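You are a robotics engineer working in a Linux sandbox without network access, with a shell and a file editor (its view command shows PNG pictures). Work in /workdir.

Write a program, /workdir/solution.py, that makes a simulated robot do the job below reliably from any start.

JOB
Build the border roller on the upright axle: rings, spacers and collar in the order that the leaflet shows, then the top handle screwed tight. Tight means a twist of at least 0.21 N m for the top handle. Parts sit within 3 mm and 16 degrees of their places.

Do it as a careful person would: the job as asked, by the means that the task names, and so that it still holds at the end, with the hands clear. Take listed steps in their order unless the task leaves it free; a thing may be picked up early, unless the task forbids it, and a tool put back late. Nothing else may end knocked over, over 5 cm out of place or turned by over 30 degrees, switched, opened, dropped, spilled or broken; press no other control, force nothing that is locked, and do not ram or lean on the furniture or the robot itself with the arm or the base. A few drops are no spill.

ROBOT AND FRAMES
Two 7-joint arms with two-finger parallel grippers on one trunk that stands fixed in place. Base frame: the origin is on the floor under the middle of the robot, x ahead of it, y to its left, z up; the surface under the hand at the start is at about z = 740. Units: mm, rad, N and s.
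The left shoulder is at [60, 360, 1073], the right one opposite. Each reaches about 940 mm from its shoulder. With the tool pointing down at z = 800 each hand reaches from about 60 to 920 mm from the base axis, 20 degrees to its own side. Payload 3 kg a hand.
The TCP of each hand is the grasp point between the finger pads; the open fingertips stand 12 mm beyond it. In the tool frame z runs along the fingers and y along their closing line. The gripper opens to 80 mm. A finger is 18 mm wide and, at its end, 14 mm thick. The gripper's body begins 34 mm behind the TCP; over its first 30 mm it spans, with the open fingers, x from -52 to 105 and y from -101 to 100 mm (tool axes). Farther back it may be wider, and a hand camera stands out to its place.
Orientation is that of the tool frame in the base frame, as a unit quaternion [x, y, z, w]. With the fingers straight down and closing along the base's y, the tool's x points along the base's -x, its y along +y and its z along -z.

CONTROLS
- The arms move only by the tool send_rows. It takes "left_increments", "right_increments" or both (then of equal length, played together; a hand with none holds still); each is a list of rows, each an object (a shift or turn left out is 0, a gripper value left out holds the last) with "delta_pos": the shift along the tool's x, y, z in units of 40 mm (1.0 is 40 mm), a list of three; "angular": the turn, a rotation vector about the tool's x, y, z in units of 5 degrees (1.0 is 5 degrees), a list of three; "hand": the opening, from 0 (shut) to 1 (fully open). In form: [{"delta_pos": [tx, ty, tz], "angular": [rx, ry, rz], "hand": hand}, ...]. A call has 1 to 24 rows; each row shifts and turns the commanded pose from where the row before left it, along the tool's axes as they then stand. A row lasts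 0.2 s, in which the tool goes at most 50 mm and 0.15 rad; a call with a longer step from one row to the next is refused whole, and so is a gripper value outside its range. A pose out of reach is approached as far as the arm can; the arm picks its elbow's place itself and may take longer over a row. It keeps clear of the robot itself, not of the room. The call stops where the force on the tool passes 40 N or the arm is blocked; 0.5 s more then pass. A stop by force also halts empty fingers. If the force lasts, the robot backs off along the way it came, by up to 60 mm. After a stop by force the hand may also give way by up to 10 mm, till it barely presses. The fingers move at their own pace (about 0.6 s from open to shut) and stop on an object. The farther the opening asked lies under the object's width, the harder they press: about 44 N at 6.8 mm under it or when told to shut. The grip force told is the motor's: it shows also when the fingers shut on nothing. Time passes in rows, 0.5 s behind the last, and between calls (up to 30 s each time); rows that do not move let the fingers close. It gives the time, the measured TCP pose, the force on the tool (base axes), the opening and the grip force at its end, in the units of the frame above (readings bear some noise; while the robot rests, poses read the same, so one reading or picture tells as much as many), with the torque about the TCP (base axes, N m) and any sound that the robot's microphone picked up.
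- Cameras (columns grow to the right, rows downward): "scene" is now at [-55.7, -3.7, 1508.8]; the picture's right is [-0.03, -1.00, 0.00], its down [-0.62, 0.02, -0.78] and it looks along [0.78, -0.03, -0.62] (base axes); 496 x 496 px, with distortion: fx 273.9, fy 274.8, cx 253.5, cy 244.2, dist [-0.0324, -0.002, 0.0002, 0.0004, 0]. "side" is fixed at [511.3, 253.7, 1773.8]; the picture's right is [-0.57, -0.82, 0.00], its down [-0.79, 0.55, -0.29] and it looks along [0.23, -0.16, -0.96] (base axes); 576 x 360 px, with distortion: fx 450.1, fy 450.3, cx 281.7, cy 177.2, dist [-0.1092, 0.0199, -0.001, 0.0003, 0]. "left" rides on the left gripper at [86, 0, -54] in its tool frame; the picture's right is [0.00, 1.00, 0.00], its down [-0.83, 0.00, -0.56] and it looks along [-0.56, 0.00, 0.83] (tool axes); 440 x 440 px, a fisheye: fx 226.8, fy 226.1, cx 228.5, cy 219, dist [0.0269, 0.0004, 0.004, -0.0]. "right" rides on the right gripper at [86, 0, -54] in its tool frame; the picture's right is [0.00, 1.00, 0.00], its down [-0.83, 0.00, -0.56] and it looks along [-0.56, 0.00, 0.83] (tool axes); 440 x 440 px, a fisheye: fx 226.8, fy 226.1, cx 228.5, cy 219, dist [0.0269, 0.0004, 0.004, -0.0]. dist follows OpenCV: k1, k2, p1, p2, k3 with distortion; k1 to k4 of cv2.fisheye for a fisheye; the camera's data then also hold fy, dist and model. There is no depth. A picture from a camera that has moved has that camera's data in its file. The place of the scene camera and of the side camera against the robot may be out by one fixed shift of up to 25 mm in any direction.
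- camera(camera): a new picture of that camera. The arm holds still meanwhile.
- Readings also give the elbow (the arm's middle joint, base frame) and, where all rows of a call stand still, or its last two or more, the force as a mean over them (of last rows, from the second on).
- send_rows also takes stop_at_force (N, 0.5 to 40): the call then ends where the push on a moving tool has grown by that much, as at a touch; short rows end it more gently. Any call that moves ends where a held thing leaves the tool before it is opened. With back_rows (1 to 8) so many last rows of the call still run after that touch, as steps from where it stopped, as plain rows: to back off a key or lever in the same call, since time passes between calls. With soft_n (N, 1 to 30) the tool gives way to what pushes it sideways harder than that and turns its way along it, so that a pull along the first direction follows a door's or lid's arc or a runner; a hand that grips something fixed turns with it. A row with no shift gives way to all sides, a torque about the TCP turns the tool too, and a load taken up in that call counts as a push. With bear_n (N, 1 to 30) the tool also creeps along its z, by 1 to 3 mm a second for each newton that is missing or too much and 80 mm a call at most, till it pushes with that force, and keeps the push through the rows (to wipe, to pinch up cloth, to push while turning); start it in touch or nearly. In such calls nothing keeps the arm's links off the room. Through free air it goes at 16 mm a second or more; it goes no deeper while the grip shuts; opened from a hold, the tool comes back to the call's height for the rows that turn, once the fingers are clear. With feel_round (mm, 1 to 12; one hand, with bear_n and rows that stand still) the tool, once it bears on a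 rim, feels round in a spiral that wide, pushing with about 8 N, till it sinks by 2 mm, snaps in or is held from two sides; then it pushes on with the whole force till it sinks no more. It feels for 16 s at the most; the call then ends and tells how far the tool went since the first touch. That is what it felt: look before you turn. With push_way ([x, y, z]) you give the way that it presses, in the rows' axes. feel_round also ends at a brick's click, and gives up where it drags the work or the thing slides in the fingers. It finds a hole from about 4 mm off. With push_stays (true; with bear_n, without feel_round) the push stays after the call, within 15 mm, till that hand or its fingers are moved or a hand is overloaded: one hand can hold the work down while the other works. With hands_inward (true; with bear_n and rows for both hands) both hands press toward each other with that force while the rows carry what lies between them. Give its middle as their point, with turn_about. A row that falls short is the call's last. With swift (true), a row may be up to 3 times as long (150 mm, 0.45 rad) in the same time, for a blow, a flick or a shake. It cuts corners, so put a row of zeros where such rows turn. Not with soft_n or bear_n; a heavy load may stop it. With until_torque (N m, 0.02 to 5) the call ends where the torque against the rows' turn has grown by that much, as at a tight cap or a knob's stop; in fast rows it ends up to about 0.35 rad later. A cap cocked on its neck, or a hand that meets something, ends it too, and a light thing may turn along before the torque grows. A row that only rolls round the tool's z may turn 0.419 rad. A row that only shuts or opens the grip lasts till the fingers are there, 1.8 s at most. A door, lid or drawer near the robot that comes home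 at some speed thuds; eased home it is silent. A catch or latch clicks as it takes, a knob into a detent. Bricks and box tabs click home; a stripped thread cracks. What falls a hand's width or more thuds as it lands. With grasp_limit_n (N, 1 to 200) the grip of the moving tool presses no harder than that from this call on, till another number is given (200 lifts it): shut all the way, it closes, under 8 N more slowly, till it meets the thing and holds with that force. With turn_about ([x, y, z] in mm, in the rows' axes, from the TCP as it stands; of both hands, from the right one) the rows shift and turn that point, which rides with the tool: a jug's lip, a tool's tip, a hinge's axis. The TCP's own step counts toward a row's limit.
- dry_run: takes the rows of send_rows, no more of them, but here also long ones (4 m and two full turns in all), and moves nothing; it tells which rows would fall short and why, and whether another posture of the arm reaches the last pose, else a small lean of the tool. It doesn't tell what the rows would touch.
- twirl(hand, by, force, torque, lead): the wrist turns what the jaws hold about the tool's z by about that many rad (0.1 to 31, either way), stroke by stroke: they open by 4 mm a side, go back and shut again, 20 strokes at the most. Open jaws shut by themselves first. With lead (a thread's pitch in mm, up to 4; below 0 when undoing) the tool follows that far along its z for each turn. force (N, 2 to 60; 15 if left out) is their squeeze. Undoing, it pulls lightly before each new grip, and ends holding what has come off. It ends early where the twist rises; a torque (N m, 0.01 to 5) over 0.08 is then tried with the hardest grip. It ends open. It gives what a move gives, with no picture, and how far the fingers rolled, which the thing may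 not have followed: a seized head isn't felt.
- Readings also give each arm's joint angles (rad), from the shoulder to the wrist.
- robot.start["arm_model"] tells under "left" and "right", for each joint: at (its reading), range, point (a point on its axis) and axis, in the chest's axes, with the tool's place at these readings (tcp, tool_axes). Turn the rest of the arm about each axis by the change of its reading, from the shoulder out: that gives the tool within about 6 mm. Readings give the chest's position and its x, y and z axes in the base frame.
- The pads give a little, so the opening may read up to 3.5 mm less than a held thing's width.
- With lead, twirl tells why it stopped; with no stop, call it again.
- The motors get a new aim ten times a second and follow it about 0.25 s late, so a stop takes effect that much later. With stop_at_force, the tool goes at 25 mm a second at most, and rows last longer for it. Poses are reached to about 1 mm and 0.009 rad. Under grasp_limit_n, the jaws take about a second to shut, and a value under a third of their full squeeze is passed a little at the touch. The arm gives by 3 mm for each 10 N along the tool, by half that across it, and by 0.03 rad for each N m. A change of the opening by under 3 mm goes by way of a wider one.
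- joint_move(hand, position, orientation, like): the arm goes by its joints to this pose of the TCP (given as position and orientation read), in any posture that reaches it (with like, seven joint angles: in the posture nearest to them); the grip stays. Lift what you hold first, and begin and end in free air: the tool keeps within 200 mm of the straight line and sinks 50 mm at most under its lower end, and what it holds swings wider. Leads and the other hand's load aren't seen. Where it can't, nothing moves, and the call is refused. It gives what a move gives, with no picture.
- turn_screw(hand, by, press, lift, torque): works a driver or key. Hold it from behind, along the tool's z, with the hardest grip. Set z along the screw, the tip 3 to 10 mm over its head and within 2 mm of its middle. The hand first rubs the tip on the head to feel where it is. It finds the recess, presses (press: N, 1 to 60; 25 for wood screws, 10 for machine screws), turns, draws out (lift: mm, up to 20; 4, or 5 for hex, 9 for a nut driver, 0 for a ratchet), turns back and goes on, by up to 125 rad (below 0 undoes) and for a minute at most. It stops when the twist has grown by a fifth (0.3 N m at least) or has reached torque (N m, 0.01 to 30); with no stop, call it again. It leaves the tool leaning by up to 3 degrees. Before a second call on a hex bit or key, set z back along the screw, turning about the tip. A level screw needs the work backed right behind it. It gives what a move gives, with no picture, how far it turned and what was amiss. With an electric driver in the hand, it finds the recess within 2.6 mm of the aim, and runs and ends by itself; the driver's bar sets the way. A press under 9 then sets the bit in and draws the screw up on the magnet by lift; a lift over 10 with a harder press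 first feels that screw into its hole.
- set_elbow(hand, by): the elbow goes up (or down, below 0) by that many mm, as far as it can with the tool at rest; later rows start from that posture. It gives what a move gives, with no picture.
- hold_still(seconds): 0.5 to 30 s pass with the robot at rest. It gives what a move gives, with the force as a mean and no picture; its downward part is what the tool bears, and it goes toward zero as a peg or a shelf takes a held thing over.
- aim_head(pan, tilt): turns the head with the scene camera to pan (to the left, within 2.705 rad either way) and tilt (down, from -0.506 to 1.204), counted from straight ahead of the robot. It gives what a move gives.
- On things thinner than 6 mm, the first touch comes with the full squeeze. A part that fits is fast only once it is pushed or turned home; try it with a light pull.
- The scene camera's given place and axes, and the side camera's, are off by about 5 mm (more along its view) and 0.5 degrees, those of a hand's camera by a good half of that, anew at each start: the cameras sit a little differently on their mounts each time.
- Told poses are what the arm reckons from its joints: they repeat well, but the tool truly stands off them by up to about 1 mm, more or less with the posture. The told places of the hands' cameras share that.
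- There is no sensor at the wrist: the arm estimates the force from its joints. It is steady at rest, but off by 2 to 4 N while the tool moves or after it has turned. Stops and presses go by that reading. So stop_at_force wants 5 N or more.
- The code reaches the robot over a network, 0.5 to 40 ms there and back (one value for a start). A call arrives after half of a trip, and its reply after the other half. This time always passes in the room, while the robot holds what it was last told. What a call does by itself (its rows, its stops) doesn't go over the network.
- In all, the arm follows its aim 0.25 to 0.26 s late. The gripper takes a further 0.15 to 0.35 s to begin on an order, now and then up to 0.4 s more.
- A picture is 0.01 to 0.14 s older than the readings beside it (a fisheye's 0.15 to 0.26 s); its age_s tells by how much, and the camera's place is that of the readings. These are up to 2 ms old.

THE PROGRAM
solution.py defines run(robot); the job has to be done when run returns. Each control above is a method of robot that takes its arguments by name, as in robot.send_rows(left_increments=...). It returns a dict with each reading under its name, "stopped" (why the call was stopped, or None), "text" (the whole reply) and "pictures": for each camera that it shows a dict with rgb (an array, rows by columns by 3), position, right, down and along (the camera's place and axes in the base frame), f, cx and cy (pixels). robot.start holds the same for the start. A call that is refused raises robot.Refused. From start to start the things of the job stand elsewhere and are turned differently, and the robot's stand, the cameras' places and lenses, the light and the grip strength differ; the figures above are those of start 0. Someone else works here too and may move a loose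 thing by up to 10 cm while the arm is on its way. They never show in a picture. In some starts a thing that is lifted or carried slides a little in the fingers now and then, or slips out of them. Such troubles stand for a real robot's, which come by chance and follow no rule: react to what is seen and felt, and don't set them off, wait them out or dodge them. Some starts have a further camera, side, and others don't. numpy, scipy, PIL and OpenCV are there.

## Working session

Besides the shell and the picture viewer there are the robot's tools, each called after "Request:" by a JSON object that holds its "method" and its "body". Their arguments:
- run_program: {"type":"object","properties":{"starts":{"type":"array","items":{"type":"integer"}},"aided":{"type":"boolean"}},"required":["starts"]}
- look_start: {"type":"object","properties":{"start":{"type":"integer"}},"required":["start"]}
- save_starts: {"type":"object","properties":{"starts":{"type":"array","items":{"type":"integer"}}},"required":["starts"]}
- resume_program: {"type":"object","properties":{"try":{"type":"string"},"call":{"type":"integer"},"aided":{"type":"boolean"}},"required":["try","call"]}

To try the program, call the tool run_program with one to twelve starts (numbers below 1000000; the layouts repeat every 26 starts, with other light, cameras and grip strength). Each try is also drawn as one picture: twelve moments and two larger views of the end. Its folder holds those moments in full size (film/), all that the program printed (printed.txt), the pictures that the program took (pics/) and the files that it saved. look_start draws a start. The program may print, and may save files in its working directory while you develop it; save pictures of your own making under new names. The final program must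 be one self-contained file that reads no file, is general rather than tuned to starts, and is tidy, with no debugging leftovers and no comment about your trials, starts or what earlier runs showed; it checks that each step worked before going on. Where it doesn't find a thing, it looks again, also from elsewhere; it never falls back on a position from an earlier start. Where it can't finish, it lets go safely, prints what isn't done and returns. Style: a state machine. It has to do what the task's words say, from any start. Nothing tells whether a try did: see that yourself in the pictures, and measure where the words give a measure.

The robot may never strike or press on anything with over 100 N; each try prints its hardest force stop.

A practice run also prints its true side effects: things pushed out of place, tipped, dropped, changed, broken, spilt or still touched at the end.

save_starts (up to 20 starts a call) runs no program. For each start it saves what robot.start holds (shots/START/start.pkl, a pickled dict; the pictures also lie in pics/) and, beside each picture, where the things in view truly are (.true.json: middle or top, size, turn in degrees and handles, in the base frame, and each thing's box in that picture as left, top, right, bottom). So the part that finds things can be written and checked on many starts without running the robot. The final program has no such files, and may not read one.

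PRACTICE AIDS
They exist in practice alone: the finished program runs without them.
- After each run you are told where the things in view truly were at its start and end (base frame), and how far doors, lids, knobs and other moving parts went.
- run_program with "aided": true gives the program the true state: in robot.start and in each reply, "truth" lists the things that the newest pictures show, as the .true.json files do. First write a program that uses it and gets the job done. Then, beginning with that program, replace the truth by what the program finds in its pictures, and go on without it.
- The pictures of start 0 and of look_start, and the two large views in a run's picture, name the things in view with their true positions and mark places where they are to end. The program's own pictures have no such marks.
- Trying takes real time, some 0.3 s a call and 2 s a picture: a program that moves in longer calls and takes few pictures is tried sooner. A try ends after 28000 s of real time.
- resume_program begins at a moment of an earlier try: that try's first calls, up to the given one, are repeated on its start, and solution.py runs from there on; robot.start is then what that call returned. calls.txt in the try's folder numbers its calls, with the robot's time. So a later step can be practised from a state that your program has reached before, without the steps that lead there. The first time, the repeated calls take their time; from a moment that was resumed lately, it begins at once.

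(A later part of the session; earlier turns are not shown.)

```bash
cd /workdir && cat src/a_head.py src/b_geom.py src/c_view.py src/d_parts.py
```

```text
"""Builds the border roller on its upright axle, in the order that the leaflet shows.

Lengths are in mm and angles in rad. A hand's stance is (x, y, z, heading, lean): its TCP, the side
on which its camera stands out, and how far the fingers tip that way. A thing's pose is
(x, y, z, yaw, tilt about x, tilt about y) of the middle of its upper face.
"""
import itertools
from collections import Counter, namedtuple

import cv2
import numpy as np
from scipy.spatial.transform import Rotation

TABLE_Z = 740.0
SHOULDER = {'left': np.array([60.0, 360.0, 1073.0]), 'right': np.array([60.0, -360.0, 1073.0])}
MIRROR = {'left': 1.0, 'right': -1.0}
UPPER_ARM, FOREARM, FOREARM_SKEW = 326.6, 392.8, 0.2116
WRIST_BACK, WRIST_ASIDE = 207.0, 88.0
PITCH_LIMIT, ROLL_LIMITS = -0.55, (-3.62, 2.05)

Kind = namedtuple('Kind', 'name radius height count')
BLACK, BLUE, RED, GREEN, YELLOW = (Kind(colour + ' ring', 25.0, 12.0, 1)
                                   for colour in ('black', 'blue', 'red', 'green', 'yellow'))
SHORT, LONG = Kind('short brown spacer', 16.0, 9.0, 2), Kind('long white spacer', 16.0, 15.0, 2)
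COLLAR, HANDLE = Kind('brass collar', 19.0, 9.0, 1), Kind('top handle', 16.0, 66.0, 1)
DISCS = (BLACK, BLUE, RED, GREEN, YELLOW, SHORT, LONG, COLLAR)
BORE, BEVEL = 6.65, 0.25
HANDLE_FLAT, FERRULE = 12.0, 18.0
FLANGE_Z, HEX_END_Z, TIP_Z = TABLE_Z + 76, TABLE_Z + 190, TABLE_Z + 207
SIXTH, DEGREE = np.pi / 3, np.pi / 180
UP = np.array([0.0, 0.0, 1.0])


# ---------------------------------------------------------------- reach and clearance

def rot_z(angle):
    c, s = np.cos(angle), np.sin(angle)
    return np.array([[c, -s, 0.0], [s, c, 0.0], [0.0, 0.0, 1.0]])


def heading_vector(heading):
    return np.array([np.cos(heading), np.sin(heading), 0.0])


def wrap(angle, period=2 * np.pi):
    return (angle + period / 2) % period - period / 2


def tool_axes(heading, lean):
    """Tool axes (columns) with the camera towards `heading` and the fingers leaning that way."""
    c, s = np.cos(lean), np.sin(lean)
    return rot_z(heading) @ np.array([[c, 0.0, s], [0.0, -1.0, 0.0], [s, 0.0, -c]])


def bearing(side, point):
    """Direction of a point as seen from the shoulder."""
    return np.arctan2(point[1] - SHOULDER[side][1], point[0] - SHOULDER[side][0])


def posture(side, stance):
    """The easiest arm posture for a stance as (strain, wrist, elbow); out of reach the strain is infinite.

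    Headings are not wrapped: they count the turns of the last joint.
    """
    point, (heading, lean) = stance[:3], stance[3:]
    axes, mirror = tool_axes(heading, lean), MIRROR[side]
    roll = mirror * (heading - bearing(side, point)) - np.pi + np.linspace(-1.5, 1.5, 61)
    link = np.cos(roll)[:, None] * axes[:, 0] + mirror * np.sin(roll)[:, None] * axes[:, 1]
    wrist = point - WRIST_BACK * axes[:, 2] + WRIST_ASIDE * link
    span = np.linalg.norm(wrist - SHOULDER[side], axis=1)
    along = (wrist - SHOULDER[side]) / span[:, None]
    fold = np.arccos(np.clip((FOREARM ** 2 + span ** 2 - UPPER_ARM ** 2) / (2 * FOREARM * span), -1, 1))
    ahead, aside = along @ axes[:, 2], -(along * link).sum(1)
    ratio = np.cos(fold + FOREARM_SKEW) / np.hypot(ahead, aside)
    pitch = np.arctan2(aside, ahead) - np.arccos(np.clip(ratio, -1, 1))
    forearm = np.cos(pitch)[:, None] * axes[:, 2] - np.sin(pitch)[:, None] * link
    outward = along * (forearm * along).sum(1)[:, None] - forearm
    outward /= np.linalg.norm(outward, axis=1)[:, None] + 1e-9
    swivel = np.arccos(np.clip(outward[:, 2] / np.hypot(along[:, 0], along[:, 1]), -1, 1))
    slack = UPPER_ARM + FOREARM - span
    fits = ((ratio < 1) & (slack > 0) & (swivel < 1.0) & (pitch > PITCH_LIMIT)
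            & (roll > ROLL_LIMITS[0]) & (roll < ROLL_LIMITS[1]))
    if not fits.any():
        return np.inf, None, None
    strain = (4 * swivel ** 2 + 3 * np.exp(-np.maximum(slack, 0) / 10) + 2 * np.exp((PITCH_LIMIT - pitch) / 0.15)
              + 2 * np.exp((ROLL_LIMITS[0] - roll) / 0.15) + 2 * np.exp((roll - ROLL_LIMITS[1]) / 0.15))
    k = np.argmin(np.where(fits, strain, np.inf))
    elbow = wrist[k] + FOREARM * (np.sin(fold[k]) * outward[k] - np.cos(fold[k]) * along[k])
    return strain[k], wrist[k], elbow


def box_skin(xs, ys, zs, step=10.0):
    """Points on the faces of a box."""
    ticks = [np.linspace(a, b, int(np.ceil((b - a) / step)) + 1) for a, b in (xs, ys, zs)]
    points = np.stack(np.meshgrid(*ticks), -1).reshape(-1, 3)
    return points[((points == points.min(0)) | (points == points.max(0))).any(1)]


def finger_skin(opening):
    """Points on both fingers, in the tool frame."""
    inner = opening / 2
    finger = np.vstack([box_skin((-9, 9), (inner, inner + 14), (-8, 12), 6),
                        box_skin((-10, 10), (inner + 8, inner + 27), (-34, -12), 8)])
    return np.vstack([finger, finger * [1, -1, 1]])


# The gripper's body, its plug, the camera and its bracket, as spans along the tool's x, y and z.
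HAND_BOXES = np.array([[(-21, 21), (-101, 101), (-60, -34)], [(-27, 27), (-101, 101), (-110, -60)],
                       [(-18, 18), (-105, 105), (-150, -110)], [(-40, 40), (-40, 40), (-240, -100)],
                       [(-52, -28), (-18, 18), (-82, -45)], [(76, 110), (-16, 16), (-85, -50)],
                       [(28, 76), (-8, 8), (-100, -70)]], float)
HAND_SKIN = np.vstack([box_skin(*box, 10 if box[2, 1] > -55 else 20) for box in HAND_BOXES])


def lowest_over_axle(lean, ahead):
    """How low the TCP may go with the axle between the fingers and `ahead` of it, the hand clear of the tip."""
    zs = np.arange(TIP_Z, FLANGE_Z, -2.0)
    radii, lowest = np.where(zs > HEX_END_Z, 4.0, 7.0), TIP_Z
    while lowest > FLANGE_Z:
        axle = (ahead * heading_vector(0) + (zs - lowest + 2)[:, None] * UP) @ tool_axes(0, lean)
        outside = np.maximum(HAND_BOXES[..., 0] - axle[:, None], axle[:, None] - HAND_BOXES[..., 1]).clip(0)
        if (np.linalg.norm(outside, axis=2).min(1) - radii).min() < 1.5:
            break
        lowest -= 2
    return lowest


class Obstacles:
    """Upright posts (x, y, radius, top) and the leaflet, each with all the room below it."""

    def __init__(self, posts, leaflet):
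        self.posts, self.leaflet = np.array(posts, float).reshape(-1, 4), leaflet

    def gap(self, points):
        """How far the nearest of some points is from the obstacles."""
        aside = np.hypot(points[:, None, 0] - self.posts[:, 0], points[:, None, 1] - self.posts[:, 1])
        aside, above = aside - self.posts[:, 2], points[:, None, 2] - self.posts[:, 3]
        gap = np.where((aside > 0) & (above > 0), np.hypot(aside, above), np.maximum(aside, above)).min(initial=1e3)
        return gap if self.leaflet is None else min(gap, leaflet_gap(self.leaflet, points).min())

    def room(self, side, stance, opening):
        """The least room round the fingers, and round the hand and forearm, at a stance."""
        point, axes = stance[:3], tool_axes(*stance[3:])
        skin = point + HAND_SKIN @ axes.T
        fingers, hand = self.gap(point + finger_skin(opening) @ axes.T), min(self.gap(skin), skin[:, 2].min() - TABLE_Z)
        strain, wrist, elbow = posture(side, stance)
        if strain == np.inf:
            return fingers, hand
        limb = wrist + np.linspace(0, 0.8, 9)[:, None] * (elbow - wrist)
        inward = MIRROR[side] * np.cross(wrist - elbow, UP)
        inward /= np.linalg.norm(inward)
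        return fingers, min(hand, self.gap(np.vstack([limb + k * inward for k in (-15, 30, 80)])) - 62)


# ---------------------------------------------------------------- pictures and edges

def edge_field(image, blur=0.9):
    """Edges as complex numbers: twice the angle of their normal, with a strength from 0 to 1."""
    smooth = cv2.GaussianBlur(image, (0, 0), blur)
    gradient = cv2.Sobel(smooth, -1, 1, 0, scale=0.125) + 1j * cv2.Sobel(smooth, -1, 0, 1, scale=0.125)
    field = (gradient ** 2).sum(2)
    strength = np.sqrt(np.abs(field)) + 1e-6
    nearby = cv2.GaussianBlur(cv2.dilate(strength, np.ones((3, 3))), (0, 0), 1.0)
    return field / strength / (nearby + 4.0)


def sample(image, pixels):
    """Values of an image at an array of (column, row) places; zero outside it."""
    flat = np.asarray(pixels, np.float32).reshape(-1, 2)
    padded = np.zeros((-(-len(flat) // 1024) * 1024, 2), np.float32)
    padded[:len(flat)] = flat
    values = cv2.remap(image, padded.reshape(-1, 1024, 2), None, cv2.INTER_LINEAR)
    return values.reshape(len(padded), -1)[:len(flat)].reshape(pixels.shape[:-1] + image.shape[2:])


class View:
    """A picture of a hand's fisheye camera, whose true place is `shift` (its own axes) off the told one."""

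    def __init__(self, picture, shift, point, axes, opening):
        self.picture, self.image = picture, picture['rgb'].astype(np.float32)
        self.axes = np.array([picture[name] for name in ('right', 'down', 'along')])
        self.eye = np.array(picture['position']) + shift @ self.axes
        self.clear = self.free_of_hand(point, axes, opening)
        edges = edge_field(self.image)
        self.edges = np.dstack([edges.real, edges.imag]).astype(np.float32)

    def project(self, points):
        lens, local = self.picture, (points - self.eye) @ self.axes.T
        aside = np.hypot(local[..., 0], local[..., 1]) + 1e-9
        angle = np.arctan2(aside, local[..., 2])
        scale = angle * np.polyval([*lens['dist'][::-1], 1.0], angle ** 2) / aside
        return local[..., :2] * scale[..., None] * [lens['f'], lens['fy']] + [lens['cx'], lens['cy']]

    def free_of_hand(self, point, axes, opening):
        """A mask of the pixels that show the room and not the hand or the rim of the lens."""
        rows, columns = self.image.shape[:2]
        mask = np.zeros((rows, columns), np.uint8)
        cv2.circle(mask, (int(self.picture['cx']), int(self.picture['cy'])), int(1.08 * self.picture['f']), 1, -1)
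        rim = self.project(point + np.linspace([21, -101, -33], [21, 101, -33], 15) @ axes.T)
        cv2.fillPoly(mask, [np.int32([[0, rim[0, 1]], *rim, [columns, rim[-1, 1]], [columns, rows], [0, rows]])], 0)
        for finger in np.split(finger_skin(opening), 2):
            for piece in (finger[finger[:, 2] > -10], finger[finger[:, 2] < -5]):
                cv2.fillConvexPoly(mask, cv2.convexHull(np.int32(self.project(point + piece @ axes.T))), 0)
        return mask.astype(np.float32)

    def shows(self, points):
        return sample(self.clear, self.project(points)) > 0.5

    def colours(self, points):
        return sample(self.image, self.project(points))

    def edge_match(self, outline, poses):
        """For each pose and each piece of an outline, how well an edge of the picture runs along it."""
        ends = self.project(place(outline.reshape(-1, 3), poses)).reshape(len(poses), -1, 2, 2)
        run = (ends[:, :, 1] - ends[:, :, 0]) @ [1, 1j] + 1e-9
        return -((sample(self.edges, ends.mean(2)) @ [1, 1j]) * np.conj(run) / run).real

    def matcher(self, outline):
        return lambda poses: self.edge_match(outline, poses).mean(1)


def turns_of(poses):
    tilts = Rotation.from_rotvec(np.column_stack([poses[:, 4:6], np.zeros(len(poses))]))
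    return (tilts * Rotation.from_rotvec(poses[:, 3:4] * [0, 0, 1])).as_matrix()


def place(points, poses):
    """Points of a thing's own frame in the base frame, for each of its poses."""
    return points @ turns_of(poses).transpose(0, 2, 1) + poses[:, None, :3]


def pose_at(x, y, z, yaw=0.0):
    return np.array([x, y, z, yaw, 0.0, 0.0])


def line(start, end, count):
    """An outline is an array of short pieces, each with two ends."""
    ends = np.linspace(start, end, count + 1)
    return np.stack([ends[:-1], ends[1:]], 1)


def polyline(corners, count):
    """Straight edges from corner to corner, without the corners themselves."""
    corners = np.array(corners, float)
    return np.vstack([line(a + (b - a) / 10, b + (a - b) / 10, count) for a, b in zip(corners, corners[1:])])


def circle(radius, z, count):
    angles = np.linspace(0, 2 * np.pi, count + 1)
    reach = radius / np.cos(np.pi / count)
    ends = np.column_stack([reach * np.cos(angles), reach * np.sin(angles), np.full(count + 1, z)])
    return np.stack([ends[:-1], ends[1:]], 1)


def hexagon(flat, z, count=6):
    """The sides of a hexagon whose flats lie `flat` from its middle, one of them towards +x."""
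    side = line([flat, -0.5 * flat, z], [flat, 0.5 * flat, z], count)
    return np.vstack([side @ rot_z(k * SIXTH).T for k in range(6)])


def climb(score, pose, steps, rounds=5):
    """The best pose near a first one, by a pattern search along `steps` that halves them each round."""
    moves = np.array(list(itertools.product((0, -1, 1), repeat=len(steps)))) @ np.array(steps)
    for _ in range(rounds):
        for _ in range(8):
            scores = score(pose + moves)
            best = np.argmax(scores)
            pose = pose + moves[best]
            if best == 0:
                break
        moves = moves / 2
    return pose, scores[best]


def best_of(score, pose, *ranges):
    """The best pose on a grid round a first one; each range is a step and a count to either side."""
    counts = np.array(list(itertools.product(*(range(-count, count + 1) for _, count in ranges))))
    poses = pose + counts @ np.array([step for step, _ in ranges])
    return poses[np.argmax(np.concatenate([score(poses[k:k + 2000]) for k in range(0, len(poses), 2000)]))]


ALONG_X, ALONG_Y, ALONG_Z, YAW, TILT_X, TILT_Y = np.eye(6)


def camera_shift(view, point, axes, opening):
    """How far a camera sits off its assumed place, from where its own finger pads show; and the fit."""
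    inner, outer = opening / 2 + 1, opening / 2 + 8.9
    pad = polyline([[9.3, inner, 8.7], [9.3, outer, 8.7], [9.3, outer, -5.3],
                    [-9.9, outer, -5.3], [-9.9, inner, -5.3]], 8)
    outline = np.vstack([pad, pad * [1, -1, 1]]) @ axes.T
    right, down, along = np.hstack([view.axes, np.zeros((3, 3))])
    score = view.matcher(outline)
    pose = best_of(score, pose_at(*point), (0.9 * right, 11), (0.9 * down, 11), (3 * along, 4))
    pose, fit = climb(score, pose, [0.4 * right, 0.4 * down, along], 4)
    return view.axes @ (point - pose[:3]), fit


# ---------------------------------------------------------------- rings, spacers and collar

def disc_outline(kind, eye, pose):
    """The edges of a disc that can be seen from `eye`: all of its upper face and some of its lower."""
    eye = (eye - pose[:3]) @ turns_of(pose[None])[0]

    def off_axis(pieces):
        middles = pieces.mean(1)
        through = middles + (eye - middles) * kind.height / (eye[2] + kind.height)
        return np.hypot(through[:, 0], through[:, 1])

    foot, bore = circle(kind.radius, -kind.height, 24), hexagon(BORE, -kind.height, 3)
    return np.vstack([circle(kind.radius - BEVEL, 0, 60), hexagon(BORE, 0),
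                      foot[off_axis(foot) > kind.radius + 1], bore[off_axis(bore) < BORE - 0.7]])


def fit_disc(view, kind, pose, reach=5.0, loose=()):
    """The pose of a disc near a first one and how well it fits; `loose` adds steps to x, y and yaw."""
    rims = np.vstack([circle(kind.radius - BEVEL, 0, 36), circle(1.05 * BORE, 0, 12)])
    pixel = np.linalg.norm(pose[:3] - view.eye) / view.picture['f']
    count = int(np.ceil(reach / pixel))
    pose = best_of(view.matcher(rims), pose,
                   (pixel * ALONG_X, count), (pixel * ALONG_Y, count))
    steps = [pixel * ALONG_X, pixel * ALONG_Y, *loose]
    pose, _ = climb(view.matcher(rims), pose, steps, 2)
    pose = best_of(view.matcher(hexagon(BORE, 0)), pose,
                   (SIXTH / 15 * YAW, 7), (0.5 * pixel * ALONG_X, 1), (0.5 * pixel * ALONG_Y, 1))
    outline = disc_outline(kind, view.eye, pose)
    return climb(view.matcher(outline), pose, np.array([*steps, 0.1 * YAW]) / 2, 4)


# A part's colour against the table round it: log of green, of red over green and of blue over green.
TINTS = {BLACK: [(-1.04, -0.06, 0.19)], BLUE: [(-0.35, -0.58, 0.62)], RED: [(-0.75, 0.82, 0.0)],
         GREEN: [(-0.15, -0.68, -0.38)], YELLOW: [(0.05, 0.08, -1.0), (0.05, 0.0, -0.6)],
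         SHORT: [(-0.6, 0.28, -0.12)], LONG: [(0.3, -0.11, 0.16)],
         COLLAR: [(-0.3, 0.15, -0.7), (0.1, 0.05, -0.55), (0.3, -0.1, -0.2), (0.39, -0.18, 0.25)],
         HANDLE: [(-0.4, 0.16, -0.33), (-0.65, 0.22, -0.33)]}


def tint_gap(kind, colour, table):
    """How far a colour is from that of a kind of part."""
    ratio = np.log((colour + 8) / (table + 8))
    tint = ratio - ratio[..., 1:2] * [1, 0, 1]
    return np.min([np.linalg.norm((tint[..., [1, 0, 2]] - known) * [0.5, 1, 0.8], axis=-1) for known in TINTS[kind]], 0)


def median_colour(view, pose, radii, z):
    points = place(np.vstack([circle(radius, z, 24)[:, 0] for radius in radii]), pose[None])[0]
    points = points[view.shows(points)]
    return np.median(view.colours(points), 0) if len(points) else np.zeros(3)


def disc_tint_gap(view, kind, pose):
    return tint_gap(kind, median_colour(view, pose, np.linspace(10, kind.radius - 3.5, 3), 0),
                    median_colour(view, pose, kind.radius + np.array([14, 20, 26]), -kind.height))


def peaks(scores, least, apart):
    """Rows and columns of the local maxima of a map, the highest first."""
    tops = np.argwhere((scores > least) & (scores == cv2.dilate(scores, np.ones((2 * apart + 1,) * 2))))
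    return tops[np.argsort(-scores[tuple(tops.T)])]


def spot_discs(view):
    """Discs that lie flat on the table, as (merit, kind, pose), the best first."""
    cell = (view.eye[2] - TABLE_Z) / 240
    ticks = np.arange(-300, 301) * cell
    grid = np.stack(np.broadcast_arrays(view.eye[0] + ticks, view.eye[1] + ticks[:, None], TABLE_Z + 11), -1)
    pixels = view.project(grid)
    field = edge_field(sample(view.image, pixels), 1.2) * sample(view.clear, pixels)
    offsets = np.arange(-int(30 / cell), int(30 / cell) + 1) * cell
    spokes = offsets + 1j * offsets[:, None] + 1e-9

    def roundness(radius):
        weights = np.exp(-((np.abs(spokes) - radius) / cell) ** 2)
        kernel = weights / weights.sum() * spokes / np.conj(spokes)
        return cv2.filter2D(field.real, -1, kernel.real) + cv2.filter2D(field.imag, -1, kernel.imag)

    bore, sightings = cv2.dilate(roundness(1.05 * BORE), np.ones((3, 3))), []
    for radius in {kind.radius for kind in DISCS}:
        for row, column in peaks(0.65 * roundness(radius) + 0.35 * bore, 0.33, 5)[:14]:
            for kind in (kind for kind in DISCS if kind.radius == radius):
                sight = grid[row, column] - view.eye
                pose = pose_at(*(view.eye + sight * (TABLE_Z + kind.height - view.eye[2]) / sight[2]))
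                if disc_tint_gap(view, kind, pose) < 0.35:
                    pose, fit = fit_disc(view, kind, pose, 2 * cell)
                    sightings.append((fit - 0.5 * disc_tint_gap(view, kind, pose), kind, pose))
    found = []
    for merit, kind, pose in sorted(sightings, key=lambda sighting: -sighting[0]):
        if merit > 0.3 and all(np.hypot(*(pose - other)[:2]) > 28 for _, _, other in found):
            found.append((merit, kind, pose))
    return found


# ---------------------------------------------------------------- handle, holder and axle

def handle_outline(eye, pose):
    """The edges of the handle, a chamfered hexagon on a round ferrule, that can be seen from `eye`."""
    eye = (eye - pose[:3]) @ turns_of(pose[None])[0]
    low, corner = FERRULE - HANDLE.height, np.array([HANDLE_FLAT, HANDLE_FLAT * np.tan(SIXTH / 2), 0])
    facing = [eye @ heading_vector(k * SIXTH) > HANDLE_FLAT for k in range(7)]
    pieces = [hexagon(HANDLE_FLAT - 3.2, 0, 3), hexagon(HANDLE_FLAT, -3.2, 5),
              hexagon(HANDLE_FLAT, low, 4)[np.repeat(facing[:6], 4)]]
    pieces += [line(corner + [0, 0, -5], corner + [0, 0, low + 2], 10) @ rot_z(k * SIXTH).T
               for k in range(6) if facing[k] or facing[k + 1]]
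    for z, limit in ((low, 0), (-HANDLE.height, HANDLE.radius ** 2)):
        rim = circle(HANDLE.radius, z, 36)
        pieces.append(rim[rim.mean(1)[:, :2] @ eye[:2] > limit])
    return np.vstack(pieces)


def outline_of(kind, eye, pose):
    return handle_outline(eye, pose) if kind == HANDLE else disc_outline(kind, eye, pose)


def handle_sketch(view):
    """A matcher for the standing handle that needs no yaw."""
    rims = np.vstack([circle(HANDLE.radius, z - HANDLE.height, 16) for z in (0, FERRULE)])
    sketch = np.vstack([rims[rims.mean(1)[:, 0] > 0], circle(13, -3, 12),
                        *(line([0, y, -6], [0, y, -44], 7) for y in (-13, 13))])

    def score(poses):
        facing = poses.copy()
        facing[:, 3] = np.arctan2(view.eye[1] - poses[:, 1], view.eye[0] - poses[:, 0])
        return view.edge_match(sketch, facing).mean(1)
    return score


def fit_handle(view, pose, reach=5.0):
    """The pose of the standing handle near a first one, and how well it fits."""
    pixel = np.linalg.norm(pose[:3] - view.eye) / view.picture['f']
    count, fits = int(np.ceil(reach / pixel)), []
    for yaw in np.arange(10) * SIXTH / 10:
        score = view.matcher(handle_outline(view.eye, pose_at(*pose[:3], yaw)))
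        first = best_of(score, pose_at(*pose[:3], yaw), (pixel * ALONG_X, count), (pixel * ALONG_Y, count))
        fits.append(climb(score, first, [pixel * ALONG_X / 2, pixel * ALONG_Y / 2, 0.03 * YAW], 3))
    return max(fits, key=lambda fit: fit[1])


def fit_standing(view, kind, pose, reach):
    return fit_handle(view, pose, reach) if kind == HANDLE else fit_disc(view, kind, pose, reach)


def spot_handle(view):
    """What looks like the standing handle, as (merit, kind, pose), the best first."""
    grid, sightings = table_poses(TABLE_Z + HANDLE.height, 4.0), []
    for spot in peaks(score_map(view, handle_sketch(view), grid, 1.4), 0.25, 3)[:30]:
        pose = grid[tuple(spot)]
        facing = np.arctan2(view.eye[1] - pose[1], view.eye[0] - pose[0])
        flank = np.array([pose[:3] + HANDLE_FLAT * heading_vector(facing + aside) - depth * UP
                          for aside in (-0.5, 0, 0.5) for depth in (15, 25, 35, 42)])
        gap = tint_gap(HANDLE, np.median(view.colours(flank), 0), median_colour(view, pose, (45, 55, 65), -HANDLE.height))
        if gap < 0.16:
            pose, fit = fit_handle(view, pose, 6.0)
            sightings.append((fit + 0.1 - gap, HANDLE, pose))
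    return sorted(sightings, key=lambda sighting: -sighting[0])


def fit_held(view, kind, expected, across):
    """The pose of a thing between the fingers, where it can slide and swing about the level `across`."""
    ahead, swing = np.array([across[1], -across[0], 0, 0, 0, 0]), across[0] * TILT_X + across[1] * TILT_Y
    aside, sight = np.array([*across, 0, 0, 0]), np.array([*(expected[:3] - view.eye), 0, 0, 0])
    sight /= np.linalg.norm(sight)
    steps = np.array([0.3 * ahead, 0.3 * aside, 0.7 * sight, 0.02 * swing, 0.04 * YAW])

    def wary(pose):
        match = view.matcher(outline_of(kind, view.eye, pose))
        return lambda poses: (match(poses) - 0.002 * np.linalg.norm((poses - expected)[:, :3], axis=1)
                              - 0.15 * np.linalg.norm((poses - expected)[:, 4:], axis=1))

    firsts = [expected + tilt * swing for tilt in np.arange(-5, 6) * 0.1]
    firsts = [best_of(wary(pose), pose, (0.7 * ahead, 17), (2 * sight, 5), (0.035 * swing, 1)) for pose in firsts]
    firsts = [expected] + sorted(firsts, key=lambda pose: -wary(pose)(pose[None])[0])[:3]
    pose, _ = max((climb(wary(pose), pose, steps, 2) for pose in firsts), key=lambda fit: fit[1])
    return climb(wary(pose), pose, steps / 2, 2)


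def holder_outline():
    """The holder's plate with its two tabs, its boss and the axle's flange, in a frame on the table."""
    half = np.vstack([polyline([[12, 36, 6], [36, 36, 6], [36, 0, 6], [36, -36, 6], [12, -36, 6]], 5),
                      polyline([[12, 36, 4], [12, 58.3, 4], [-12, 58.3, 4], [-12, 36, 4]], 4)])
    return np.vstack([half, half * [-1, -1, 1], circle(32, 50, 16), circle(19.3, FLANGE_Z - TABLE_Z, 32)])


def table_poses(z, step=3.0):
    """A grid of upright poses over the part of the table that the arms reach."""
    x, y = np.meshgrid(np.arange(540, 1050, step), np.arange(-520, 520, step))
    return np.stack([x, y, np.full_like(x, z), *np.zeros((3, *x.shape))], -1)


def score_map(view, score, grid, slant):
    """A score over those poses of a grid that the view shows at no more than a slant; zero elsewhere."""
    offsets = grid[..., :3] - view.eye
    inside = (np.hypot(offsets[..., 0], offsets[..., 1]) < -slant * offsets[..., 2]) & view.shows(grid[..., :3])
    scores = np.zeros(grid.shape[:2], np.float32)
    scores[inside] = np.concatenate([score(poses) for poses in np.array_split(grid[inside], 8) if len(poses)] or [[]])
    return scores


def find_holder(views):
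    """The holder's pose and fit: a dark block on the table under a round flange."""
    grid, plate, around = table_poses(TABLE_Z, 6.0), circle(30, 6, 12)[:, 0], circle(80, 0, 12)[:, 0]

    def darkness(view):
        def score(poses):
            inner, outer = (np.log(view.colours(place(ring, poses)).sum(2) + 24) for ring in (plate, around))
            return np.clip(np.percentile(outer, 25, axis=1) - inner.mean(1), 0, 1)
        return score

    darks = sum(score_map(view, darkness(view), grid, 1.2) for view in views)
    outline, fits = holder_outline(), []
    for spot in peaks(darks, 0.3, 6)[:3]:
        pose = grid[tuple(spot)]
        view = min((view for view in views if view.shows(pose[:3])), key=lambda view: np.hypot(*(view.eye - pose[:3])[:2]))
        pose = best_of(view.matcher(outline), pose, (2 * ALONG_X, 8), (2 * ALONG_Y, 8), (np.pi / 45 * YAW, 22))
        fits.append(climb(view.matcher(outline), pose, [ALONG_X, ALONG_Y, 0.02 * YAW], 4))
    return max(fits, key=lambda fit: fit[1], default=(None, 0.0))


def bore_yaw(view, pose):
    """The yaw of a disc, from the directions of the edges round its hexagonal bore."""
    ticks = np.arange(-11, 11.1, 0.25)
    spokes = ticks + 1j * ticks[:, None]
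    face = view.colours(place(np.stack([spokes.real, spokes.imag, 0 * spokes.real], -1), pose[None]))
    gradient = cv2.Sobel(face, -1, 1, 0, ksize=5) + 1j * cv2.Sobel(face, -1, 0, 1, ksize=5)
    field = (gradient ** 2).sum(2)[np.abs(spokes) < 9.5]
    return pose[3] + np.angle((field ** 3 / (np.abs(field) + 1e-6) ** 2.25).sum()) / 6


def fit_tip(view, tip):
    """The pose of the axle's tip near a first one, seen from about straight above, and the fit."""
    score = view.matcher(np.vstack([circle(3.1, 0, 18), hexagon(5.9, HEX_END_Z - TIP_Z, 3)]))
    pose = best_of(score, tip, (0.4 * ALONG_X, 10), (0.4 * ALONG_Y, 10))
    return climb(score, pose, [0.2 * ALONG_X, 0.2 * ALONG_Y], 2)


def fit_threaded(view, kind, tip, lowest):
    """The height of the upper face of a disc on the axle, no lower than `lowest`, and how well it fits."""
    score = view.matcher(circle(kind.radius - BEVEL, 0, 48))
    poses = [best_of(score, pose_at(*tip[:2], z), (0.5 * ALONG_X, 1), (0.5 * ALONG_Y, 1))
             for z in np.arange(lowest, TIP_Z + kind.height, 1.0)]
    fits = score(np.array(poses))
    return poses[np.argmax(fits)][2], fits.max()
```

Request:
{"method": "run_program", "body": {"starts": [7,13], "aided": true}}

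```text
start 7: the program ran to its end; ended at 432 s after 210 calls; force stops 0; side effects: none; picture: runs/017_start7/film.png
truly, at the start (base frame, mm): line pattern ring middle [797.0, 272.0, 746.0], turned -86.0 degrees; short spacer middle [816.0, -259.0, 744.0], turned -68.0 degrees; wave pattern ring middle [666.0, -60.0, 746.0], turned -58.0 degrees; long spacer middle [835.0, 362.0, 747.0], turned -44.0 degrees; dot pattern ring middle [702.0, -176.0, 746.0], turned -8.0 degrees; long spacer middle [747.0, -111.0, 747.0], turned -7.0 degrees; diamond pattern ring middle [626.0, 107.0, 746.0], turned -23.0 degrees; short spacer middle [706.0, 94.0, 744.0], turned 20.0 degrees; bar pattern ring middle [649.0, 275.0, 746.0], turned 47.0 degrees; brass collar middle [665.0, -375.0, 744.0], turned 77.0 degrees; top handle middle [906.0, -322.0, 773.0], turned 124.0 degrees; roller axle middle [777.0, 10.0, 845.0], turned -90.0 degrees
truly, at the end (base frame, mm): line pattern ring middle [888.0, 401.0, 746.0], turned -147.0 degrees; short spacer middle [816.0, -259.0, 744.0], turned -68.0 degrees; wave pattern ring middle [671.0, 72.0, 765.0], turned 151.0 degrees; long spacer middle [763.0, 197.0, 747.0], turned 113.0 degrees; dot pattern ring middle [686.0, -239.0, 765.0], turned 14.0 degrees; long spacer middle [751.0, -103.0, 747.0], turned -7.0 degrees; diamond pattern ring middle [669.0, 156.0, 765.0], turned -55.0 degrees; short spacer middle [863.0, 369.0, 756.0], turned -21.0 degrees; bar pattern ring middle [670.0, 350.0, 765.0], turned 44.0 degrees; brass collar middle [735.0, -134.0, 744.0], turned 122.0 degrees; top handle middle [829.0, -118.0, 754.0], turned -48.0 degrees; short bar middle [747.0, -597.0, 756.0], turned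 0.0 degrees; long bar middle [747.0, -649.0, 756.0], turned 0.0 degrees; bar rest middle [747.0, -675.0, 746.0], turned -90.0 degrees; short bar middle [747.0, -701.0, 756.0], turned 0.0 degrees; border roller leaflet middle [1011.0, 157.0, 873.0], turned -99.0 degrees
ODD

start 13: the program ran to its end; ended at 448 s after 226 calls; force stops 1, the hardest at 57 N; side effects: none; picture: runs/017_start13/film.png
truly, at the start (base frame, mm): line pattern ring middle [809.0, 266.0, 746.0], turned -88.0 degrees; short spacer middle [597.0, -163.0, 744.0], turned -105.0 degrees; wave pattern ring middle [673.0, -134.0, 746.0], turned -91.0 degrees; long spacer middle [685.0, 371.0, 747.0], turned -39.0 degrees; dot pattern ring middle [867.0, -224.0, 746.0], turned -55.0 degrees; long spacer middle [743.0, -181.0, 747.0], turned 14.0 degrees; diamond pattern ring middle [609.0, 81.0, 746.0], turned -13.0 degrees; short spacer middle [850.0, 176.0, 744.0], turned 25.0 degrees; bar pattern ring middle [709.0, 229.0, 746.0], turned 46.0 degrees; brass collar middle [638.0, -248.0, 744.0], turned 94.0 degrees; top handle middle [674.0, -373.0, 773.0], turned 86.0 degrees; roller axle middle [777.0, 10.0, 845.0], turned -90.0 degrees
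truly, at the end (base frame, mm): line pattern ring middle [770.0, 277.0, 765.0], turned -8.0 degrees; short spacer middle [597.0, -163.0, 744.0], turned -105.0 degrees; wave pattern ring middle [670.0, -307.0, 765.0], turned -146.0 degrees; long spacer middle [753.0, 121.0, 747.0], turned -101.0 degrees; dot pattern ring middle [658.0, -178.0, 765.0], turned -16.0 degrees; long spacer middle [724.0, -147.0, 747.0], turned 10.0 degrees; diamond pattern ring middle [660.0, 161.0, 765.0], turned 8.0 degrees; short spacer middle [832.0, 273.0, 744.0], turned 113.0 degrees; bar pattern ring middle [703.0, 80.0, 765.0], turned 121.0 degrees; brass collar middle [758.0, -187.0, 744.0], turned -90.0 degrees; top handle middle [861.0, -186.0, 754.0], turned 95.0 degrees; short bar middle [747.0, -597.0, 756.0], turned 0.0 degrees; long bar middle [747.0, -649.0, 756.0], turned 0.0 degrees; bar rest middle [747.0, -675.0, 746.0], turned -90.0 degrees; short bar middle [747.0, -701.0, 756.0], turned 0.0 degrees; border roller leaflet middle [1053.0, 209.0, 873.0], turned -77.0 degrees
ODD HEARD(thud)
```

```bash
cd /workdir && cat src/e_leaflet.py src/f_arm.py src/g_table.py
```

```text
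# ---------------------------------------------------------------- the leaflet

SHEET_HALF, SHEET_LENGTH, SHEET_LEAN, SHEET_DEPTH = 210.0, 303.0, 0.495, 195.0
DRAWING_AXIS, FIRST_ROW, ROW_PITCH = -105.0, 42.7, 20.8


def on_sheet(across, up):
    """Points of the leaflet's sheet, in a frame at the middle of its lower edge with x to the back."""
    across, up = np.broadcast_arrays(across, up)
    return np.stack([up * np.sin(SHEET_LEAN), -across, up * np.cos(SHEET_LEAN)], -1)


def sheet_border(inset):
    side, low, high = SHEET_HALF - inset, inset, SHEET_LENGTH - inset
    return on_sheet(np.array([-side, side, side, -side, -side]), np.array([low, low, high, high, low]))


def find_leaflet(views):
    """The leaflet's pose and fit: a rectangle that is whiter than what lies round it."""
    inside, outside = (polyline(sheet_border(inset), 4).mean(1) for inset in (9, -9))
    whiteness = [np.dstack([np.log(cv2.GaussianBlur(view.image[..., 2], (0, 0), 1.5) + 8), view.clear]) for view in views]

    def contrast(poses):
        total = 0
        for view, white in zip(views, whiteness):
            a, b = (sample(white, view.project(place(points, poses))) for points in (inside, outside))
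            total += (np.clip(a[..., 0] - b[..., 0], -0.2, 0.2) * a[..., 1] * b[..., 1]).sum(1)
        return total

    pose = best_of(contrast, pose_at(900, 0, TABLE_Z), (14 * ALONG_X, 15), (14 * ALONG_Y, 30), (0.07 * YAW, 9))
    outline = polyline(sheet_border(0), 20)
    seen = [(view, outline[view.shows(place(outline.mean(1), pose[None])[0])]) for view in views]

    def match(poses):
        return np.hstack([view.edge_match(pieces, poses) for view, pieces in seen if len(pieces)]).mean(1)

    pose = best_of(match, pose, (2.5 * ALONG_X, 5), (2.5 * ALONG_Y, 5), (0.012 * YAW, 5))
    return climb(match, pose, [ALONG_X, ALONG_Y, 0.005 * YAW], 2)


# Logarithm of each bar's colour over that of the paper.
INKS = {BLACK: (-0.73, -0.73, -0.72), BLUE: (-0.6, -0.38, -0.1), RED: (-0.07, -0.48, -0.52),
        GREEN: (-0.35, -0.13, -0.3), YELLOW: (0.04, -0.05, -0.48), SHORT: (-0.47, -0.75, -0.95),
        LONG: (0.09, 0.13, 0.18), COLLAR: (-0.1, -0.29, -0.87)}


def read_order(view, leaflet):
    """The discs in the order of the drawing from the bottom up, or None if the picture leaves a doubt."""
    discs = [kind for kind in DISCS for _ in range(kind.count)]
    ups = FIRST_ROW + ROW_PITCH * np.arange(len(discs))[:, None, None] + np.array([-2.5, 0.0, 2.5])[:, None]

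    def strip(across):
        points = place(on_sheet(DRAWING_AXIS + across, ups).reshape(len(discs), -1, 3), leaflet[None])
        return np.log(view.colours(points).mean(1) + 8) if view.shows(points).all() else None

    middle, ends, paper = (strip(np.concatenate([across, -across]) + offset) for across, offset in
                           ((np.arange(12, 23, 2.0), 0), (np.arange(33, 40, 1.5), 0), (np.arange(0, 12, 4.0), -68)))
    if middle is None or ends is None or paper is None:
        return None
    drawn = np.hstack([middle - paper, ends - paper])
    inks = np.array([[*INKS[kind], *np.multiply(INKS[kind], kind.radius > 20)] for kind in discs])
    order = [discs[k] for k in np.linalg.norm(drawn[:, None] - inks, axis=2).argmin(1)]
    return order if sorted(order) == sorted(discs) else None


def leaflet_gap(leaflet, points):
    """How far points are from the leaflet and the room under it."""
    local = (points - leaflet[:3]) @ rot_z(leaflet[3])
    return np.max([np.abs(local[:, 1]) - SHEET_HALF, local[:, 0] - SHEET_DEPTH,
                   local[:, 2] - SHEET_LENGTH * np.cos(SHEET_LEAN),
                   local[:, 2] * np.sin(SHEET_LEAN) - local[:, 0] * np.cos(SHEET_LEAN)], 0)


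# ---------------------------------------------------------------- the arms

def stance_at(point, heading, lean):
    return np.array([*point, heading, lean])


def raised(stance, height):
    return stance + np.array([0, 0, height, 0, 0])


def legs(start, goal, step, turn=0.14):
    """Stances along a straight line, the first left out, no more than a step and a turn apart."""
    count = int(np.ceil(max(1, np.linalg.norm((goal - start)[:3]) / step, np.hypot(*(goal - start)[3:]) / turn)))
    return np.linspace(start, goal, count + 1)[1:]


class Arm:
    """One arm. Rows count from the commanded pose, so that is what `stance` and `axes` keep."""

    def __init__(self, robot, side):
        self.robot, self.side, self.mirror, self.reading = robot, side, MIRROR[side], robot.start
        self.camera_shifts = []
        self.adopt(bearing(side, self.told('position')) + self.mirror * (self.told('joint angles')[6] + np.pi))

    def told(self, name):
        return np.array(self.reading[f'{self.side}_{name}'])

    def measured(self):
        return self.told('position'), Rotation.from_quat(self.told('orientation')).as_matrix()

    @property
    def width(self):
        return float(self.told('gripper_width'))

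    def actual(self, near=None):
        """The measured stance, with its heading within half a turn of `near` or of the commanded one."""
        (point, axes), near = self.measured(), self.stance[3] if near is None else near
        return stance_at(point, near + wrap(np.arctan2(axes[0, 1], -axes[1, 1]) - near), np.arctan2(axes[2, 0], -axes[2, 2]))

    def adopt(self, near):
        """Take the measured pose for the commanded one, as the robot does after a stop."""
        self.stance, self.axes = self.actual(near), self.measured()[1]

    def send(self, rows, **options):
        self.reading = self.robot.send_rows(**{self.side + '_increments': rows}, **options)
        return not self.reading['stopped']

    def follow(self, stances, opening=None, touching=False, **stops):
        """Pass through some stances, a row each, and tell whether the hand got to the last."""
        for batch in np.array_split(stances, -(-len(stances) // 24)):
            rows, halfway = [], (self.stance[3] + batch[-1, 3]) / 2
            for stance in batch:
                axes = tool_axes(*stance[3:])
                rows.append({'delta_pos': ((stance - self.stance)[:3] @ self.axes / 40).tolist(),
                             'angular': (Rotation.from_matrix(self.axes.T @ axes).as_rotvec() / (5 * DEGREE)).tolist()})
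                self.stance, self.axes = stance, axes
            if opening is not None:
                rows[0]['hand'] = opening / 80
            arrived = self.send(rows, **stops)
            lag = self.told('position') - self.stance[:3]
            if not arrived or (not touching and np.linalg.norm(lag) > 5):
                self.adopt(halfway)
                return False
        if not touching and not stops:
            self.stance = self.stance + np.array([*lag / 2, 0, 0])
        return True

    def move(self, stance, step=40.0, **options):
        return self.follow(legs(self.stance, stance, step), **options)

    def feel(self, stance, step=3.0, force=7.0):
        """Go slowly, and stop at a touch."""
        return self.move(stance, step, stop_at_force=force)

    def rise_to(self, z):
        return self.move(raised(self.stance, max(0.0, z - self.stance[2])), 20.0)

    def grip(self, opening, **options):
        self.send([{'hand': opening / 80}], **options)

    def look(self):
        """A view of the hand's camera; the first ones with open fingers also tell how the camera sits."""
        self.reading = self.robot.hold_still(seconds=0.5)
        picture, hand = self.robot.camera(camera=self.side)['pictures'][self.side], (*self.measured(), self.width)
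        if self.width > 78 and len(self.camera_shifts) < 7:
            shift, fit = camera_shift(View(picture, np.zeros(3), *hand), *hand)
            if fit > 0.55:
                self.camera_shifts.append(shift)
        return View(picture, np.median(self.camera_shifts or [np.zeros(3)], 0), *hand)

    def travel(self, goal, obstacles, floor=TIP_Z + 60, load=None, opening=None):
        """Go to a stance at a height of `floor`, rising on the way where something needs more room.

        The wrist makes its large turns upright, at a place where it is free to. `load` is points of
        a held thing in the tool frame.
        """
        corners = [raised(self.stance, max(0.0, floor - self.stance[2]))]
        twists = [self.mirror * (stance[3] - bearing(self.side, stance)) for stance in (self.stance, goal)]
        if max(twists) > 100 * DEGREE and abs(twists[0] - twists[1]) > 60 * DEGREE:
            stage = np.array([700.0, self.mirror * 270.0, floor])
            corners += [stance_at(stage, bearing(self.side, stage) + self.mirror * twist, 0.0)
                        for twist in np.clip(twists, -10 * DEGREE, 280 * DEGREE)]
        corners.append(raised(goal, floor - goal[2]))
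        step = 40.0 if load is None else 25.0

        def cramped(stance):
            fingers, hand = obstacles.room(self.side, stance, max(self.width, opening or 0))
            if load is not None:
                fingers = min(fingers, obstacles.gap(stance[:3] + load @ tool_axes(*stance[3:]).T))
            return min(fingers, hand) < 18

        way, extra = list(legs(self.stance, corners[0], 20.0)), 0.0
        for stance in np.vstack([legs(a, b, step) for a, b in zip(corners, corners[1:])]):
            while stance[2] + extra < TIP_Z + 120 and cramped(raised(stance, extra)):
                extra += 20.0
                way.append(raised(way[-1], 20.0))
            way.append(raised(stance, extra))
        return self.follow(np.vstack([way, legs(way[-1], goal, step)]), opening)


# ---------------------------------------------------------------- what lies where, and how to take it

class Part(namedtuple('Part', 'kind pose trust')):
    """A loose part, and how sure its sighting was."""

    @property
    def fallen(self):
        return np.hypot(*self.pose[4:]) > 14 * DEGREE

    def point(self, depth):
        """The point of its axis that lies so far behind its upper face."""
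        return place(-depth * UP[None], self.pose[None])[0, 0]

    def posts(self):
        radius, height = self.kind.radius, self.kind.height
        if not self.fallen:
            return [(*self.pose[:2], radius, self.pose[2])]
        middles = [self.point(depth) for depth in ((12, 33, 54) if self.kind == HANDLE else (height / 2,))]
        return [(x, y, radius + 2, z + radius) for x, y, z in middles]


def apart(a, b):
    return np.hypot(a[0] - b[0], a[1] - b[1])


class Table:
    """What the pictures have shown of the holder, the leaflet and the loose parts, and what is on the axle."""

    def __init__(self):
        self.holder, self.leaflet, self.parts, self.stack = None, None, [], []

    @property
    def stack_top(self):
        return FLANGE_Z + sum(kind.height for kind in self.stack)

    def fixtures(self):
        """The holder and its axle as posts."""
        if self.holder is None:
            return []
        feet = np.array([[24, 24, 0], [24, -24, 0], [-24, 24, 0], [-24, -24, 0], [0, 47, 0], [0, -47, 0]])
        return ([(x, y, 17, TABLE_Z + 10) for x, y, _ in place(feet, self.holder[None])[0]]
                + [(*self.holder[:2], radius, top) for radius, top in
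                   ((38, TABLE_Z + 8), (33, TABLE_Z + 52), (26, self.stack_top), (8, TIP_Z))])

    def obstacles(self, without=None):
        posts = [post for part in self.parts if part is not without for post in part.posts()]
        return Obstacles(self.fixtures() + posts, self.leaflet)

    def loose(self, kind):
        """The parts of a kind, the surest first."""
        return sorted((part for part in self.parts if part.kind == kind), key=lambda part: -part.trust)

    def part_at(self, pose):
        return min((part for part in self.parts if apart(part.pose, pose) < 22),
                   key=lambda part: apart(part.pose, pose), default=None)

    def remove(self, gone):
        self.parts = [part for part in self.parts if part is not gone]

    def sightings(self, view):
        """The loose parts that a view shows, without what only looks like one."""
        def behind(posts, leaflet, pose):
            return Obstacles(posts, leaflet).gap(np.linspace(pose[:3], view.eye, 60))

        def post(part):
            return [(*part.pose[:2], part.kind.radius, part.pose[2] + 1)]

        seen = [Part(kind, pose, merit) for merit, kind, pose in spot_discs(view) + spot_handle(view)
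                if merit > 0.36 and behind(self.fixtures(), self.leaflet, pose) > 5]
        discs = [part for part in seen if part.kind != HANDLE]
        handles = [part for part in seen if part.kind == HANDLE
                   and all(disc.trust < 0.52 or behind(post(part), None, disc.pose) > -6 for disc in discs)][:1]
        return handles + [disc for disc in discs if all(behind(post(part), None, disc.pose) > 0 for part in handles)]

    def in_plain_view(self, view, part):
        others = [post for post in self.obstacles(part).posts if post[3] > TABLE_Z + 30]
        rim = place(circle(part.kind.radius + 5, 0, 8)[:, 0], part.pose[None])[0]
        return (apart(part.pose, view.eye) < 0.8 * (view.eye[2] - part.pose[2]) and view.shows(rim).all()
                and Obstacles(others, self.leaflet).gap(np.linspace(rim, view.eye, 40).reshape(-1, 3)) > 3)

    def note(self, view):
        """Bring the list of loose parts up to date with a view."""
        seen = [part._replace(trust=part.trust - np.linalg.norm(part.pose[:3] - view.eye) / 2000)
                for part in self.sightings(view)]
        for old in list(self.parts):
            new = next((part for part in seen if apart(part.pose, old.pose) < 22), None)
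            if new is None:
                if old.kind != HANDLE and self.in_plain_view(view, old):
                    self.remove(old)
            elif new.trust > old.trust - 0.1 or self.in_plain_view(view, new) and new.kind == old.kind:
                self.remove(old)
            else:
                seen = [part for part in seen if part is not new]
        self.parts += seen


def jaw_opening(kind):
    return 2 * (HANDLE_FLAT + 2 if kind == HANDLE else kind.radius) + 14


def grasp_stance(part, heading, lean):
    """The stance nearest a heading that takes a part: across its axis, by its flats, or low on its rim."""
    lowest = TABLE_Z + 2.2 + 9 * abs(np.sin(lean)) + 12 * np.cos(lean)
    if part.fallen:
        x, y, z = part.point(20 if part.kind == HANDLE else part.kind.height / 2)
        return stance_at([x, y, max(z, lowest)], heading + wrap(np.arctan2(-part.pose[4], part.pose[5]) - heading, np.pi), lean)
    if part.kind == HANDLE:
        return stance_at(part.point(16), heading + wrap(part.pose[3] + SIXTH / 2 - heading, SIXTH), lean)
    ahead = 9 * np.cos(lean) - 12 * np.sin(lean) - 5 * np.cos(2 * lean)
    return stance_at([*(part.pose[:3] + ahead * heading_vector(heading))[:2], lowest], heading, lean)


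def grasp_cost(table, part, side, stance):
    """How awkward a grasp is; infinite where the arm can't take it or would touch something else."""
    fingers, hand = table.obstacles(part).room(side, stance, jaw_opening(part.kind))
    if fingers < 1.5 or hand < 3:
        return np.inf
    return posture(side, stance)[0] + 3 * np.exp((2 - fingers) / 4) + 3 * np.exp((4 - hand) / 6)


def cheapest(options, cost):
    """Of options (least cost, extra cost, side, stance), the best as (cost, side, stance), or None."""
    best = (np.inf, None, None)
    for least, extra, side, stance in sorted(options, key=lambda option: option[0]):
        if least >= best[0]:
            break
        best = min(best, (cost(side, stance) + extra, side, stance), key=lambda plan: plan[0])
    return best if best[0] < np.inf else None


def plan_grasp(table, part):
    """The best grasp of a part as (cost, side, stance), or None."""
    def bother(stance):
        """More lean lets a disc down the axle farther; a lying handle needs a lean that can stand it up."""
        lean = stance[4] / DEGREE
        if part.fallen and part.kind == HANDLE:
            upright = Hold(HANDLE, part.pose, stance).lean / DEGREE
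            return min(max(-42 - upright, upright - 72, 0) / 3, 8)
        if part.fallen or part.kind == HANDLE:
            return ((lean - 20) / 15) ** 2
        return ((lean - 30) / 15) ** 2 + max(0.0, falls[stance[4]] - 65) / 6

    leans = np.arange(-25 if part.fallen else 10, 51 if part.fallen else 46, 5) * DEGREE
    twists = np.arange(-60, 330, 180 if part.fallen else 60 if part.kind == HANDLE else 6) * DEGREE
    falls, options = {}, []
    for lean in leans:
        stance = grasp_stance(part, 0.0, lean)
        falls[lean] = lowest_over_axle(lean, part.pose[0] - stance[0]) - stance[2] + TABLE_Z - table.stack_top
        for side, twist in itertools.product(SHOULDER, twists):
            stance = grasp_stance(part, bearing(side, part.pose) + MIRROR[side] * twist, lean)
            extra = bother(stance) + 2 * (twist > 2) + max(0.0, -MIRROR[side] * stance[1] - 60) / 40
            options.append((posture(side, stance)[0] + extra, extra, side, stance))
    return cheapest(options, lambda side, stance: grasp_cost(table, part, side, stance))


def plan_set_down(table, side, hold, start):
    """A stance that sets a held part on a free spot: upright if it can, else so that it can be next time."""
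    obstacles, options = table.obstacles(), []
    spots = [np.array([x, MIRROR[side] * y, TABLE_Z]) for x in range(660, 861, 40) for y in range(100, 381, 40)]
    spots = sorted(spots, key=lambda spot: apart(spot, start) - 6 * min(obstacles.gap(spot[None]), 80))[:12]
    for lean, twist in itertools.product(np.arange(-45, 76, 5) * DEGREE, np.arange(0, 211, 30) * DEGREE):
        tilt = lean - hold.lean
        if hold.kind != HANDLE:
            extra = (wrap(tilt, np.pi) / 0.4) ** 2
        elif abs(tilt) < 12 * DEGREE:
            extra = (tilt / 0.15) ** 2
        else:
            extra = 15 + ((abs(tilt) - np.pi / 2) / 0.15) ** 2 + 10 * (1 - np.sign(tilt) * np.cos(twist))
        for rank, spot in enumerate(spots if extra < 22 else []):
            heading = bearing(side, spot) + MIRROR[side] * twist
            depth = -np.vstack([hold.rims(), finger_skin(0)]) @ tool_axes(heading, lean)[2]
            stance = stance_at(spot + depth.max() * UP, heading, lean)
            cost = extra + rank / 6 + 2 * (twist > 2)
            options.append((posture(side, stance)[0] + cost, cost, side, stance))

    def cost(side, stance):
        fingers, hand = obstacles.room(side, stance, jaw_opening(hold.kind))
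        load = obstacles.gap(stance[:3] + hold.rims() @ tool_axes(*stance[3:]).T)
        return posture(side, stance)[0] if min(fingers, load) > 12 and hand > 4 else np.inf

    return cheapest(options, cost)


class Hold:
    """How a part sits in a hand: its foot in the tool frame, the lean that sets it upright, and its twist."""

    def __init__(self, kind, pose, stance):
        axes = tool_axes(*stance[3:])
        self.kind, self.twist = kind, pose[3] - stance[3]
        self.foot = (place(-kind.height * UP[None], pose[None])[0, 0] - stance[:3]) @ axes
        self.lean = stance[4] - pose[4:] @ axes[:2, 1]

    def foot_at(self, stance):
        return stance[:3] + tool_axes(*stance[3:]) @ self.foot

    def pose_at(self, stance):
        tilt = (stance[4] - self.lean) * tool_axes(*stance[3:])[:, 1]
        top = self.foot_at(stance) + Rotation.from_rotvec(tilt).apply(self.kind.height * UP)
        return np.array([*top, stance[3] + self.twist, *tilt[:2]])

    def stance_for(self, foot, heading):
        return stance_at(foot - tool_axes(heading, self.lean) @ self.foot, heading, self.lean)

    def rims(self):
        """Points round both ends, in the tool frame."""
        rims = np.vstack([circle(self.kind.radius, z, 24)[:, 0] for z in (0, self.kind.height)])
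        return self.foot + rims @ tool_axes(0, self.lean)

    def seen(self, view, stance):
        """The hold as a view shows it, and how well that fits."""
        pose, fit = fit_held(view, self.kind, self.pose_at(stance), tool_axes(*stance[3:])[:, 1])
        if self.kind != HANDLE:
            pose[3] = bore_yaw(view, pose)
        hold = Hold(self.kind, pose, stance)
        hold.twist = self.twist + wrap(hold.twist - self.twist, SIXTH)
        if abs(hold.lean - self.lean) < 4 * DEGREE:
            hold.lean = self.lean
        return hold, fit
```

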